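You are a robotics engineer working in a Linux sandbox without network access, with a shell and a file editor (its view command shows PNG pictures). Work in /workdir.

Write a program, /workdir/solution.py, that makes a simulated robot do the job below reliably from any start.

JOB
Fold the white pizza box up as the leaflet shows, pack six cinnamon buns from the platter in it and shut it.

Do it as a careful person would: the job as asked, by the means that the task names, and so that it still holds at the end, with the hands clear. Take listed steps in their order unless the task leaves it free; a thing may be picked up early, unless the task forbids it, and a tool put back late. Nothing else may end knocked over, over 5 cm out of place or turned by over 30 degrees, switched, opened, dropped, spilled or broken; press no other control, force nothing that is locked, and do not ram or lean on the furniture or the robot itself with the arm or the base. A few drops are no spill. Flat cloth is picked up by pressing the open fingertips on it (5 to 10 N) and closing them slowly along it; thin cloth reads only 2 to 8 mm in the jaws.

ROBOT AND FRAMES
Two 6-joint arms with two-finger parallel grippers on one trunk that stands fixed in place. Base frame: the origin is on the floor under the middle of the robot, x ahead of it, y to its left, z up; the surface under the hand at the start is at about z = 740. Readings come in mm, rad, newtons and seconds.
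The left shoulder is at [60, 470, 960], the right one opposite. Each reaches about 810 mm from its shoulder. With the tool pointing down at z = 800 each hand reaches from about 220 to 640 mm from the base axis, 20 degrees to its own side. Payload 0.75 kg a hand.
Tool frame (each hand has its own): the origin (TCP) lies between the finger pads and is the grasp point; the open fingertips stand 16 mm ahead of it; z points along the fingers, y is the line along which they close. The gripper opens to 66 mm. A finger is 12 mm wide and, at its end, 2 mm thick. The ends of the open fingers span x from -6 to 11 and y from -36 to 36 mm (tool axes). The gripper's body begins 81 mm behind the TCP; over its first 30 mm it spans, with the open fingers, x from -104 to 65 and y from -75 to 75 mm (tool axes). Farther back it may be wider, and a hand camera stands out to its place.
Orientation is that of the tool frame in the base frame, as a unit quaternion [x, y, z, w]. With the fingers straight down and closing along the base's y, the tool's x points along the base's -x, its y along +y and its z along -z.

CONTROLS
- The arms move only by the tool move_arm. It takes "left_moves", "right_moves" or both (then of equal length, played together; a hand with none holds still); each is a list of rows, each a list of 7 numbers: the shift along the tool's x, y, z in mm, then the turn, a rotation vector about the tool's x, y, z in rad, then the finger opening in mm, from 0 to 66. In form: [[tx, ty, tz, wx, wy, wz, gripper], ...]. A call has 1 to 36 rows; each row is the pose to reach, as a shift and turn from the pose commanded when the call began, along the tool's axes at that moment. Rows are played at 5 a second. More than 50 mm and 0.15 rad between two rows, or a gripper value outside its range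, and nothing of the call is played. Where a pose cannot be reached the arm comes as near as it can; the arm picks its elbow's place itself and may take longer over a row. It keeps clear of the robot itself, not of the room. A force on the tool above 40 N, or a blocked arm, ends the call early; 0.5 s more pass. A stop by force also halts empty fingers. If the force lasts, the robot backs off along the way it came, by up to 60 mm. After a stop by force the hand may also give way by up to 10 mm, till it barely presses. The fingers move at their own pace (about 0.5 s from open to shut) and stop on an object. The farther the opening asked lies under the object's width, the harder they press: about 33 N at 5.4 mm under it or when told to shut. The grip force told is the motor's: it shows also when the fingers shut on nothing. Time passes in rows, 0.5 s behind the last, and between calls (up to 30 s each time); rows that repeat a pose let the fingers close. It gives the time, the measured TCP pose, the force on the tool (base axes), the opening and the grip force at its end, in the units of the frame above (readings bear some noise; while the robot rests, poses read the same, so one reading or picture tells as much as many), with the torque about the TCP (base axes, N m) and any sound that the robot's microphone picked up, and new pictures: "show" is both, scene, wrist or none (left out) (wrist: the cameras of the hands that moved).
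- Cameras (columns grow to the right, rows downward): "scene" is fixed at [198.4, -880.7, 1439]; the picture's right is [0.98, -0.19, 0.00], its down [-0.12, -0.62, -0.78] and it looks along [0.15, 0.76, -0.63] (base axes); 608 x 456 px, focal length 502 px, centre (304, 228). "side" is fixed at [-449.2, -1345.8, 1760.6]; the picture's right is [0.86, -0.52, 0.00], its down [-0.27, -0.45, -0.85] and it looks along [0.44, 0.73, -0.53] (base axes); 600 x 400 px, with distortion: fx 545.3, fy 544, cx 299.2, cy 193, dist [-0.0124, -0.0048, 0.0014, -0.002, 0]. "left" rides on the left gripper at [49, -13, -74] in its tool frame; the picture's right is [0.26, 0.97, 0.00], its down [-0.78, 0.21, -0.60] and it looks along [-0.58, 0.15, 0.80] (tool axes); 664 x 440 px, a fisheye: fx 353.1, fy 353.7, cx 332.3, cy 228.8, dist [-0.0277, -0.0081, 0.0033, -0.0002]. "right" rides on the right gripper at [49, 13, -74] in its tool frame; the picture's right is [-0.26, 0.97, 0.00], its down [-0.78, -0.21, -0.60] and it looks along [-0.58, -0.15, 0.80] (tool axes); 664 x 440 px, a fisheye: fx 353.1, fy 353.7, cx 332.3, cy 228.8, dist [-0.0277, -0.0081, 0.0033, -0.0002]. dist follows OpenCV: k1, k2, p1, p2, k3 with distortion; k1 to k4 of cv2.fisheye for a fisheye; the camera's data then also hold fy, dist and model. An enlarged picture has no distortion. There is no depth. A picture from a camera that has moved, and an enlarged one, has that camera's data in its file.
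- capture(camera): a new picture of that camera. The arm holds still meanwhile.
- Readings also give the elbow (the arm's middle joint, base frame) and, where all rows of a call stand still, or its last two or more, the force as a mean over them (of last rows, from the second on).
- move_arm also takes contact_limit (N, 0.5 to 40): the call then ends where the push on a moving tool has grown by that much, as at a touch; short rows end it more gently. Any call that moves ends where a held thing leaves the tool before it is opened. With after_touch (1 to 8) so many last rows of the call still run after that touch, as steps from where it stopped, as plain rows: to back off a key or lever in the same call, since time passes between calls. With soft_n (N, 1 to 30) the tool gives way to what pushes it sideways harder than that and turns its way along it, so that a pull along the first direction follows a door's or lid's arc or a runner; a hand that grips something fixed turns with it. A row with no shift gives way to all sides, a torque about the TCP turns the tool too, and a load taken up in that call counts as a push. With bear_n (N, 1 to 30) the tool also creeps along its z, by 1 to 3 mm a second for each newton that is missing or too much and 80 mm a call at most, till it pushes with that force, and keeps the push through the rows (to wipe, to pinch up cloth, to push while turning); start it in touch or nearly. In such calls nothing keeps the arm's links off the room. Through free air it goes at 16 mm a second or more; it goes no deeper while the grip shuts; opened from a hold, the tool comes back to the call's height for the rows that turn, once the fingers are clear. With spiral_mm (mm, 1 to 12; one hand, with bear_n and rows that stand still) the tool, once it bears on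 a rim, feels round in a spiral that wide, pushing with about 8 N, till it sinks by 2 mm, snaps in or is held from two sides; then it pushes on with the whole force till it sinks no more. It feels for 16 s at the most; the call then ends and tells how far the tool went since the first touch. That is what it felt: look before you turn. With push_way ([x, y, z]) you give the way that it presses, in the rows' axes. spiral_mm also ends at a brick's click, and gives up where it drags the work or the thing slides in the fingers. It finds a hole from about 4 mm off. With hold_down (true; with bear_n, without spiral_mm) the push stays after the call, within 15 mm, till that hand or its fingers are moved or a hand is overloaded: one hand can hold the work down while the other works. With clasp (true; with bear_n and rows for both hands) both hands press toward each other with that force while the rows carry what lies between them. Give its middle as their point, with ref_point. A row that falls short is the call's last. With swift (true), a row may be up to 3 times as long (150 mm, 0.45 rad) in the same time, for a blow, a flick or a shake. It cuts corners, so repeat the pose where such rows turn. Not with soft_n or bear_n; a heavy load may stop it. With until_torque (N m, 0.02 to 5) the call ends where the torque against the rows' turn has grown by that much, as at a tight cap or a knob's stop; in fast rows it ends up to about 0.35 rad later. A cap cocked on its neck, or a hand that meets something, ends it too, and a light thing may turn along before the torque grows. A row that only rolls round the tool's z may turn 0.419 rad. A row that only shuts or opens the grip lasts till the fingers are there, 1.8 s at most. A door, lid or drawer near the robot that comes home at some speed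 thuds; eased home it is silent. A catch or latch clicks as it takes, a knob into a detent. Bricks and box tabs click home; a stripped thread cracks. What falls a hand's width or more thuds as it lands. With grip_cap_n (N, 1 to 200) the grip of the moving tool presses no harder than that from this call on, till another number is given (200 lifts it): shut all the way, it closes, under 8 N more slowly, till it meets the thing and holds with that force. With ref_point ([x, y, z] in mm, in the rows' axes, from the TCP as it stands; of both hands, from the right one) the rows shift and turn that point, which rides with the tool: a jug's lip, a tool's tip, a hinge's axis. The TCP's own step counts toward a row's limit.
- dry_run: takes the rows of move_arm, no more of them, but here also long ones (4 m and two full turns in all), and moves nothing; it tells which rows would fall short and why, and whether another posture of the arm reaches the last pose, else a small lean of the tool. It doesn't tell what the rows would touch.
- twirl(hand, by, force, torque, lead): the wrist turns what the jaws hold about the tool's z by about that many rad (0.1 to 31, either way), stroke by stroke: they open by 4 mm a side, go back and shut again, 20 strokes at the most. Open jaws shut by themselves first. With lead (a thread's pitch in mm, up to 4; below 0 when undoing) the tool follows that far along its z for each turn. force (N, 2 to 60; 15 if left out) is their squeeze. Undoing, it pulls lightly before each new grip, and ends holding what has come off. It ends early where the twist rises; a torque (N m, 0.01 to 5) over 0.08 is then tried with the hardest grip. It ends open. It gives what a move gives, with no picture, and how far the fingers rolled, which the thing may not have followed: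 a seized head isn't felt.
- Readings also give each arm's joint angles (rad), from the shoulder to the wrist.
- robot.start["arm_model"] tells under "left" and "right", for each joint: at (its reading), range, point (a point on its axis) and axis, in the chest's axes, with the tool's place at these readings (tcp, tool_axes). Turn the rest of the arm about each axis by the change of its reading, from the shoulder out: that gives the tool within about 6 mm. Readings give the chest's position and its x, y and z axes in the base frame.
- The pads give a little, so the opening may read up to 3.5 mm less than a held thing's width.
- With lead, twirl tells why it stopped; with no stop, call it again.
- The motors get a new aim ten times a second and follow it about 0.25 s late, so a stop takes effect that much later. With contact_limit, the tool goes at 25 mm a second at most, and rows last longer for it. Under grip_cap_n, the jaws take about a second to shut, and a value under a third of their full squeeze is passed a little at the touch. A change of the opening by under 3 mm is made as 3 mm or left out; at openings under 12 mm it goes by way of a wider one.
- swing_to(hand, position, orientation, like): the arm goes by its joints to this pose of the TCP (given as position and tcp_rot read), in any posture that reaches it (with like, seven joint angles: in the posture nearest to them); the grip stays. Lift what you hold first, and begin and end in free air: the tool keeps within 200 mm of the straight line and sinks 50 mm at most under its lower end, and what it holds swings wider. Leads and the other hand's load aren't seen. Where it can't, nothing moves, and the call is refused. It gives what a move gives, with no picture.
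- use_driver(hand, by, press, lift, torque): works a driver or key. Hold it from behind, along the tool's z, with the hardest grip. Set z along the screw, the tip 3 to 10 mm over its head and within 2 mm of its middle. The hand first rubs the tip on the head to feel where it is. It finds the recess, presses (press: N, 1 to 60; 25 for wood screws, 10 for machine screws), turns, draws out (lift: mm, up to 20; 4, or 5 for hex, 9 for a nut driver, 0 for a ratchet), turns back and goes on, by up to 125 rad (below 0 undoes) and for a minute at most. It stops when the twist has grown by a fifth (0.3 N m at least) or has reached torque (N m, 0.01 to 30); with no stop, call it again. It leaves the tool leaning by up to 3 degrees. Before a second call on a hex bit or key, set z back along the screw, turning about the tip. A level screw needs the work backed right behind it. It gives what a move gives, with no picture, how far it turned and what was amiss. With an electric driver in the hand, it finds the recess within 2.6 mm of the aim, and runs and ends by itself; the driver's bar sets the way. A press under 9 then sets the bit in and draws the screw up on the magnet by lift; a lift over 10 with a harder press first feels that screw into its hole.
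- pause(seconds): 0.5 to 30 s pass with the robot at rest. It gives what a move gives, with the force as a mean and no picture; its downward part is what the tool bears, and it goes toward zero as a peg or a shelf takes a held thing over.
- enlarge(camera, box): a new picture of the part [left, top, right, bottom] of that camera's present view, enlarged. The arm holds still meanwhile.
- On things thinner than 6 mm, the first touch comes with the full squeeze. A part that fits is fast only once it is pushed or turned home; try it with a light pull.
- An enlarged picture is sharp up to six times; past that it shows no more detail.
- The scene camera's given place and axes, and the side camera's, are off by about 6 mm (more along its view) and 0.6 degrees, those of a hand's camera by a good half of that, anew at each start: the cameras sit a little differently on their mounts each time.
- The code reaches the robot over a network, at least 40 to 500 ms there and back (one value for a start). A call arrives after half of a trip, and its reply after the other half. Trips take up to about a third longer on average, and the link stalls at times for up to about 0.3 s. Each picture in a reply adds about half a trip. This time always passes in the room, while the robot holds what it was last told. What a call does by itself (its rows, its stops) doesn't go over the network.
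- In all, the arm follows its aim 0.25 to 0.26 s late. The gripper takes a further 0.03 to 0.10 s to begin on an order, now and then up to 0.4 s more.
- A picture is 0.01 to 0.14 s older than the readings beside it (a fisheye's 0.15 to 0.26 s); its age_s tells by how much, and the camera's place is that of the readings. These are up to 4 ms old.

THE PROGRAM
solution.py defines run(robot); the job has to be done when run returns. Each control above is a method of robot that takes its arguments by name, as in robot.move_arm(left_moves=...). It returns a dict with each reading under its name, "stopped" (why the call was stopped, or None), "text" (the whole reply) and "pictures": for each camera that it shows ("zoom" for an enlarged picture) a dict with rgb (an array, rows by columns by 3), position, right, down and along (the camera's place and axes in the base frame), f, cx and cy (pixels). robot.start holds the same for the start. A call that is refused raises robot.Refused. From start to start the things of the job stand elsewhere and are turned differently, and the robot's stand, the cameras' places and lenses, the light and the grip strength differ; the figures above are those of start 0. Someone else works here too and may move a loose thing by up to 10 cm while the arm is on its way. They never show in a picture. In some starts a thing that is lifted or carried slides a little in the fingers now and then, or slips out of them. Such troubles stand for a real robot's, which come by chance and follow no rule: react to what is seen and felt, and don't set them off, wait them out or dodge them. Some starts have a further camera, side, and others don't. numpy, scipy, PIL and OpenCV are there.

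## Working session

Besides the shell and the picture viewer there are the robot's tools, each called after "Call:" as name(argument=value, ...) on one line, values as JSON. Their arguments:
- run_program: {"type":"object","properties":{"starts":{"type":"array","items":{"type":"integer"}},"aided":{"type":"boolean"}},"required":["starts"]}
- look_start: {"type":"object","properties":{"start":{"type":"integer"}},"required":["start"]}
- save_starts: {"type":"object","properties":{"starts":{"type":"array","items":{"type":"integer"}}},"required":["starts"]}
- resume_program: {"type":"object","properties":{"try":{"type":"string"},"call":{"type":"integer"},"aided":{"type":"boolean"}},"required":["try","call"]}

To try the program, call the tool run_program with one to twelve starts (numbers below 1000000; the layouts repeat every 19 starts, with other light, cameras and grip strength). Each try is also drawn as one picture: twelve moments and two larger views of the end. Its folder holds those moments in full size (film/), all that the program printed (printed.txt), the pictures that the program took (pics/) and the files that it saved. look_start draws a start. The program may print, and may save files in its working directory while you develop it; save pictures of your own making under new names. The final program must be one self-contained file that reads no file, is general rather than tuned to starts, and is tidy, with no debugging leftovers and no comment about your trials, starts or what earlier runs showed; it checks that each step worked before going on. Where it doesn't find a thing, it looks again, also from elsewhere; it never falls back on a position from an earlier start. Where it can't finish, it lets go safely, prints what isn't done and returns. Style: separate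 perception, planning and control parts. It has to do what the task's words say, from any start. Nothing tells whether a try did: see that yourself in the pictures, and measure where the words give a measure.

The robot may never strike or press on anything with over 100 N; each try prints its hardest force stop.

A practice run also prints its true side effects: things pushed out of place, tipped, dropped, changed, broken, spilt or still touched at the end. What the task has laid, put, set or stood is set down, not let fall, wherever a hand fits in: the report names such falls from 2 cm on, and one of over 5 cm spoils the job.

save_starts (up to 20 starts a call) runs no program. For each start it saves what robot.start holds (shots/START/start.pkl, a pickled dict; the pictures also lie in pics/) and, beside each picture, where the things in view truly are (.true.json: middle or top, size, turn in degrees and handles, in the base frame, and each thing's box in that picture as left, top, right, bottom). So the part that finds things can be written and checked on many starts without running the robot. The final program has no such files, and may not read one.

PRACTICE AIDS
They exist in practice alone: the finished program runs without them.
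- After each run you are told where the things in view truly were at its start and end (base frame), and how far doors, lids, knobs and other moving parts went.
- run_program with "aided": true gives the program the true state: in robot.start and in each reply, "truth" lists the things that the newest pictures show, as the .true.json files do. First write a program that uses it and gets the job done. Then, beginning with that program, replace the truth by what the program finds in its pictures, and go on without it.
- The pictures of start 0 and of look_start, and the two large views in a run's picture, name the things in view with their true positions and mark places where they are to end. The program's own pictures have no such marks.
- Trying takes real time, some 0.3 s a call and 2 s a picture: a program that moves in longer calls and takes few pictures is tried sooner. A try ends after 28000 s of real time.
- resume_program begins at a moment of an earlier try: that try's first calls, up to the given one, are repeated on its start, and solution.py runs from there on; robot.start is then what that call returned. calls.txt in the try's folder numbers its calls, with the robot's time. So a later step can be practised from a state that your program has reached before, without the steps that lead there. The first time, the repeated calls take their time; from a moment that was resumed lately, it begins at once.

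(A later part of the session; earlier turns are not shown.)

Call:
resume_program(try="111_start223", call=1065, aided=true)

```text
start 223: the program crashed; ended at 1658 s after 0 calls; force stops 1, the hardest at 40 N; side effects: none; picture: runs/112_start223/film.png
truly, at the start (base frame, mm): white pizza box middle [373.0, -169.0, 741.0], turned 176.0 degrees; cinnamon bun middle [266.0, 77.0, 762.0], turned 173.0 degrees; white pizza box inside top [372.0, -170.0, 743.0], turned 176.0 degrees; cinnamon bun middle [429.0, 124.0, 762.0], turned 81.0 degrees; cinnamon bun middle [347.0, 100.0, 762.0], turned -53.0 degrees; cinnamon bun middle [324.0, 181.0, 762.0], turned -120.0 degrees; cinnamon bun middle [405.0, 205.0, 762.0], turned 14.0 degrees; cinnamon bun middle [242.0, 157.0, 762.0], turned 106.0 degrees; platter middle [335.0, 141.0, 745.0], turned -74.0 degrees; white pizza box front wall middle [380.0, -56.0, 741.0], turned to -0.0 degrees (shut 90.0, open 0.0); white pizza box wall top middle [382.0, -26.0, 741.0], turned to -0.0 degrees (shut 90.0, open 0.0); white pizza box inner wall middle [384.0, 3.0, 741.0], turned to -0.0 degrees (shut 90.0, open 0.0); white pizza box right front ear middle [252.0, -48.0, 741.0], turned to -0.0 degrees (shut 90.0, open 0.0); white pizza box right side middle [245.0, -160.0, 741.0], turned to 0.0 degrees (shut 90.0, open 0.0); white pizza box left front ear middle [508.0, -65.0, 741.0], turned to -0.0 degrees (shut 90.0, open 0.0); white pizza box left side middle [500.0, -177.0, 741.0], turned to 0.0 degrees (shut 90.0, open 0.0)
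truly, at the end (base frame, mm): white pizza box middle [314.0, -90.0, 741.0], turned -179.0 degrees; cinnamon bun middle [375.0, -129.0, 755.0], turned -163.0 degrees; white pizza box inside top [314.0, -92.0, 743.0], turned -179.0 degrees; cinnamon bun middle [255.0, -132.0, 755.0], turned -119.0 degrees; cinnamon bun middle [316.0, -127.0, 755.0], turned 37.0 degrees; cinnamon bun middle [370.0, -62.0, 755.0], turned -109.0 degrees; cinnamon bun middle [253.0, -67.0, 755.0], turned -89.0 degrees; cinnamon bun middle [316.0, -61.0, 755.0], turned 93.0 degrees; white pizza box wall top middle [313.0, -7.0, 795.0], turned to 82.8 degrees (shut 90.0, open 0.0); white pizza box inner wall middle [313.0, -11.0, 769.0], turned to 96.3 degrees (shut 90.0, open 0.0); white pizza box right front ear middle [241.0, -8.0, 768.0], turned to 89.6 degrees (shut 90.0, open 0.0); white pizza box front wall middle [313.0, -3.0, 768.0], turned to 89.5 degrees (shut 90.0, open 0.0); white pizza box right side middle [212.0, -91.0, 768.0], turned to 89.4 degrees (shut 90.0, open 0.0); white pizza box left front ear middle [386.0, -6.0, 769.0], turned to 89.6 degrees (shut 90.0, open 0.0); white pizza box lid flap middle [317.0, -384.0, 850.0], turned to 39.7 degrees (shut 90.0, open 0.0); white pizza box right back ear middle [242.0, -176.0, 768.0], turned to 86.7 degrees (shut 90.0, open 0.0)
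truly, parts that move: white pizza box front wall turns from 90 (shut) to 0 (open) degrees: -0 at the start, -0.1 to 91.5 on the way, 89.5 at the end; white pizza box wall top turns from 90 (shut) to 0 (open) degrees: -0 at the start, -0.5 to 83.6 on the way, 82.8 at the end; white pizza box inner wall turns from 90 (shut) to 0 (open) degrees: -0 at the start, -0 to 152.6 on the way, 96.3 at the end; white pizza box right front ear turns from 90 (shut) to 0 (open) degrees: -0 at the start, -14.3 to 94.9 on the way, 89.6 at the end; white pizza box right side turns from 90 (shut) to 0 (open) degrees: 0 at the start, 0 to 141.5 on the way, 89.4 at the end; white pizza box left front ear turns from 90 (shut) to 0 (open) degrees: -0 at the start, -10.6 to 97.2 on the way, 89.6 at the end; white pizza box left side turns from 90 (shut) to 0 (open) degrees: 0 at the start, 0 to 139.9 on the way, 89 at the end; white pizza box back wall turns from 90 (shut) to 0 (open) degrees: -0 at the start, -0.6 to 25 on the way, 25 at the end
Traceback (most recent call last):
  File "solution.py", line 8, in run
    whole(robot)
    ~~~~~^^^^^^^
  File "/workdir/dev/h.py", line 156, in whole
    stages(robot,Job,[(n,lambda J,k=k:one(J,k)) for k,n in enumerate(NAMES)]+[('end',Job.retire)],stop)
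    ~~~~~~^^^^^^^^^^^^^^^^^^^^^^^^^^^^^^^^^^^^^^^^^^^^^^^^^^^^^^^^^^^^^^^^^^^^^^^^^^^^^^^^^^^^^^^^^^^^^
  File "/workdir/dev/h.py", line 59, in stages
    import glob; num=lambda f:np.array(f.split('/')[-1][:-4].split('_'),float); f=min(glob.glob('/workdir/dev/ck/*_*.pkl'),key=lambda f:abs(num(f)-num(key(robot.start)))@[3,1,1])
                                                                                  ~~~^^^^^^^^^^^^^^^^^^^^^^^^^^^^^^^^^^^^^^^^^^^^^^^^^^^^^^^^^^^^^^^^^^^^^^^^^^^^^^^^^^^^^^^^^^^^^
  File "/workdir/dev/h.py", line 59, in <lambda>
    import glob; num=lambda f:np.array(f.split('/')[-1][:-4].split('_'),float); f=min(glob.glob('/workdir/dev/ck/*_*.pkl'),key=lambda f:abs(num(f)-num(key(robot.start)))@[3,1,1])
                                                                                                                                            ~~~^^^
  File "/workdir/dev/h.py", line 59, in <lambda>
    import glob; num=lambda f:np.array(f.split('/')[-1][:-4].split('_'),float); f=min(glob.glob('/workdir/dev/ck/*_*.pkl'),key=lambda f:abs(num(f)-num(key(robot.start)))@[3,1,1])
                              ~~~~~~~~^^^^^^^^^^^^^^^^^^^^^^^^^^^^^^^^^^^^^^^^
ValueError: could not convert string to float: 'cal093'
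```

```bash
cd /workdir && sed -n 40,120p dev/h.py && cat solution.py && ls dev/ck | head -30
```

```text
        return g
def tips(A):
    T=A.pose;g=A.gap/2
    return 'h%.1f,%.1f'%tuple((T@[TIP_X,y,16,1])[2]-740 for y in (-g,g))
def st(A,tag=''):
    r=A.reading; log(tag,A.side[0],'t%.0f'%r['t'],'e%.0f,%.0f,%.0f'%tuple(A.pose[:3,3]-A.goal[:3,3]),'F%.0f,%.0f,%.0f'%tuple(r[A.side+'_force']),'g',A.gap,r[A.side+'_grasp_force'],angles(r))
SC={}
def zoom(robot,X,half=110,cam='scene'):
    if cam not in SC: SC[cam]=robot.capture(camera=cam)['pictures'][cam]
    p=SC[cam]
    d=np.array(X)-p['position']; z=d@p['along']; q=np.array([p['f']*(d@p['right'])/z+p['cx'],p['f']*(d@p['down'])/z+p['cy']]); w=half*p['f']/z
    H,W=p['rgb'].shape[:2]; q=np.clip(q,[w,w*.75],[W-w,H-w*.75])
    r=robot.enlarge(camera=cam,box=[int(q[0]-w),int(q[1]-w*.75),int(q[0]+w),int(q[1]+w*.75)]); log('   zoom',angles(r)); return r
class P(pickle.Pickler):
    def persistent_id(s,o): return 'robot' if isinstance(o,Proxy) else None
def stages(robot,init,L,stop=None):
    t=robot.start.get('t',0); robot=Proxy(robot)
    key=lambda r:'/workdir/dev/ck/%.1f_%.1f_%.1f.pkl'%(r['t'],r['right_position'][0],r['left_position'][0])
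    if t>0.5:
        import glob; num=lambda f:np.array(f.split('/')[-1][:-4].split('_'),float); f=min(glob.glob('/workdir/dev/ck/*_*.pkl'),key=lambda f:abs(num(f)-num(key(robot.start)))@[3,1,1])
        u=pickle.Unpickler(open(f,'rb')); u.persistent_load=lambda _:robot
        J,robot.n,robot.known,last=u.load(); [setattr(A,'unsure',getattr(A,'unsure',False)) for A in (J.left,J.right)]; i=[n for n,_ in L].index({'square':'fw'}.get(last,last))+1
    else: J=init(robot); i=0
    for name,f in L[i:]:
        log('==',name); t0=time.time()
        try: f(J)
        except Exception:
            log(''.join(traceback.format_exc().splitlines(True)[-7:])); zoom(robot,robot.truth().frame[:3,3],220); return
        r=robot.pause(seconds=0.5)
        P(open(key(r),'wb')).dump((J,robot.n,robot.known,name)); log('CKPT',name,'call',robot.n,'t%.0f'%r['t'],'real %.0f'%(time.time()-t0),angles(r))
        if name==stop: break
def spy():
    """log what the job sees beside the truth"""
    def wrap(cls,name,after=None,before=None):
        f=getattr(cls,name)
        def g(*a,**k):
            if before: before(*a,**k)
            r=f(*a,**k)
            if after: after(r,*a,**k)
            return r
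        setattr(cls,name,g)
    def looked(r,J,arm,*a,**k):
        T=J.robot.truth(); b=J.box; seen={t['name'][16:] for t in J.robot.last.get('truth') or []}
        d=' '.join('%s %.0f/%.0f'%(short(n),b.angles[n],T.angles[n]) for n in HINGES if n in seen and (abs(b.angles[n]-T.angles[n])>3.5 or (a and n in a[0])))
        if not a and max(abs(b.x-T.x),abs(b.y-T.y))<6 and all(abs(b.angles[n]-T.angles[n])<7 for n in HINGES if n in seen): return
        log('look',J.robot.n,arm.side[0],'t%.0f'%J.robot.t,'[%.0f %.0f %.0f] d%.0f,%.0f,%.0f'%(T.x,T.y,T.yaw,b.x-T.x,b.y-T.y,b.yaw-T.yaw),'z%.1f a%.1f,%.1f'%(J.frame[2,3]-740,*np.degrees(J.frame[2,:2])),d)
    wrap(Job,'look',looked)
    def tb(r,pictures,box,*a):
        R=Proxy.me; f='look%04d.pkl'%R.n
        if r is None: log('   LOST',R.n)
        if not os.path.exists(f): pickle.dump(([(p.data,p.place,p.fingers) for p in pictures],box,a,R.truth()),open(f,'wb'))
    wrap(final,'track_box',tb)
    def lk(r,pictures,guesses):
        R=Proxy.me; T=R.truth(); pickle.dump(([(p.data,p.place,p.fingers) for p in pictures],guesses,T),open('lid%04d.pkl'%R.n,'wb'))
        log('likeliest',R.n,'d%.0f,%.0f'%(r.x-T.x,r.y-T.y),*['%.0f/%.0f'%(r.angles[n],T.angles[n]) for n in ('back wall','lid','lid flap')])
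    wrap(final,'likeliest',lk)
    def pic(r,s,data,place=None,fingers=()): s.data=data; s.fingers=fingers
    wrap(Picture,'__init__',pic)
    wrap(final,'drag',before=lambda arm,f,sh:log('drag',sh))
    wrap(final,'slide_by_side',before=lambda arm,side,f,g:log('slide',side,g[:2,3],'%.0f'%np.degrees(np.arctan2(g[1,0],g[0,0]))))
    wrap(final,'touch_down',lambda r,arm,*a,**k:log('   down','e%.1f,%.1f,%.1f'%tuple(arm.pose[:3,3]-arm.goal[:3,3]),'F%.0f'%arm.reading[arm.side+'_force'][2],tips(arm)))
    wrap(Pinch,'let_go',before=lambda s:log('   top tilt %.0f g %.0f'%(s.tilt,s.arm.gap),' '.join('%s %.0f'%(short(n),s.arm.robot.known.get(n,-99)) for n in [s.crease.name])))
    rh=Arm.rest_here
    def rest(s):
        if hasattr(s,'aim') and s.error()>8: log('   rezero',s.side[0],'%.0f,%.0f,%.0f'%tuple(s.pose[:3,3]-s.goal[:3,3]))
        rh(s)
    Arm.rest_here=rest
    pl=Arm.play
    def play(s,poses,grips=None,push=(0,0,0),**k):
        pl(s,poses,grips,push,**k)
        if np.shape(push)==(7,3): st(s,'   pressed')
    Arm.play=play
    def tbuns(J): return np.reshape([t['centre']+[t['tilt']] for t in J.robot.last.get('truth') or [] if t['name']=='cinnamon bun'],(-1,4))
    def buns(r,J,picture,*a):
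        T=tbuns(J); o=[]
        for b in r:
            d=T[:,:2]-b[:2]; k=np.linalg.norm(d,axis=1).argmin() if len(T) else None
            o.append('?%.0f,%.0f'%tuple(b[:2]) if k is None or np.linalg.norm(d[k])>20 else '%.0f,%.0f'%tuple(-d[k]))
        o=['%d/%d'%(len(r),len(T))]+[x for x in o if x[0]=='?' or np.hypot(*map(float,x.split(',')))>8]+['TILT%.0f,%.0f,%.0f,t%.0f'%tuple(t) for t in T if t[3]>5]
        if len(o)>1: log('  buns',J.robot.n,'t%.0f'%J.robot.t,*o)
        pickle.dump((picture.data,picture.place,picture.fingers,T),open('buns%03d.pkl'%J.robot.n,'wb'))
import sys; sys.path.insert(0,'/workdir/dev')
from h import *
spy()
def run(robot):
    k=int(round(10*(robot.start['left_position'][0]+robot.start['right_position'][1]+robot.start['left_position'][2])))%4
    if robot.start['t']<.5: sabotage([[],[],['go'],['press']][k])
    else: sabotage(['press'])
    whole(robot)
100.3_375.7_328.0.pkl
100.7_376.7_341.6.pkl
1005.4_370.4_342.1.pkl
1005.5_282.4_342.1.pkl
1006.2_380.6_335.7.pkl
1006.6_343.2_344.3.pkl
1006.8_284.0_343.0.pkl
101.2_439.6_335.0.pkl
1011.7_360.9_341.5.pkl
1014.6_414.9_314.8.pkl
1014.7_363.6_340.6.pkl
1016.8_378.4_342.1.pkl
1017.7_315.2_320.1.pkl
1018.3_362.5_334.7.pkl
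1019.2_414.6_316.1.pkl
102.2.pkl
102.8_343.7_344.0.pkl
1020.5_414.0_308.0.pkl
1021.0_354.9_342.3.pkl
1022.6_315.0_319.7.pkl
1023.8_346.7_337.8.pkl
1024.2_368.8_342.7.pkl
1025.2_413.7_309.5.pkl
1025.5_357.0_341.8.pkl
1026.5_351.0_342.7.pkl
1028.7_360.2_336.7.pkl
1028.9_373.7_338.3.pkl
1032.2_356.9_344.5.pkl
1032.6_287.7_298.4.pkl
1032.8_364.8_343.8.pkl
```

```bash
cd /workdir && wc -l src/*.py dev/final.py
```

```text
   326 src/a_geometry.py
   448 src/b_perception.py
   470 src/c_planning.py
   612 src/d_control.py
   480 src/e_job.py
  2336 dev/final.py
  4672 total
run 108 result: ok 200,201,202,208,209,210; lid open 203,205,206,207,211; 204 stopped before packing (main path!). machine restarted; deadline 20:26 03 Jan
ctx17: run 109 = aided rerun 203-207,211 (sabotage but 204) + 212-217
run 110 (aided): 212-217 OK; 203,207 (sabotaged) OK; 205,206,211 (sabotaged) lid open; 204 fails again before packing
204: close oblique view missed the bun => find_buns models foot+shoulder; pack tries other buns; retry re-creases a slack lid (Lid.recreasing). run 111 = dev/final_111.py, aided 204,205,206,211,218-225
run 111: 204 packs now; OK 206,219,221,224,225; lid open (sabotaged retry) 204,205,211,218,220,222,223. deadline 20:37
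```

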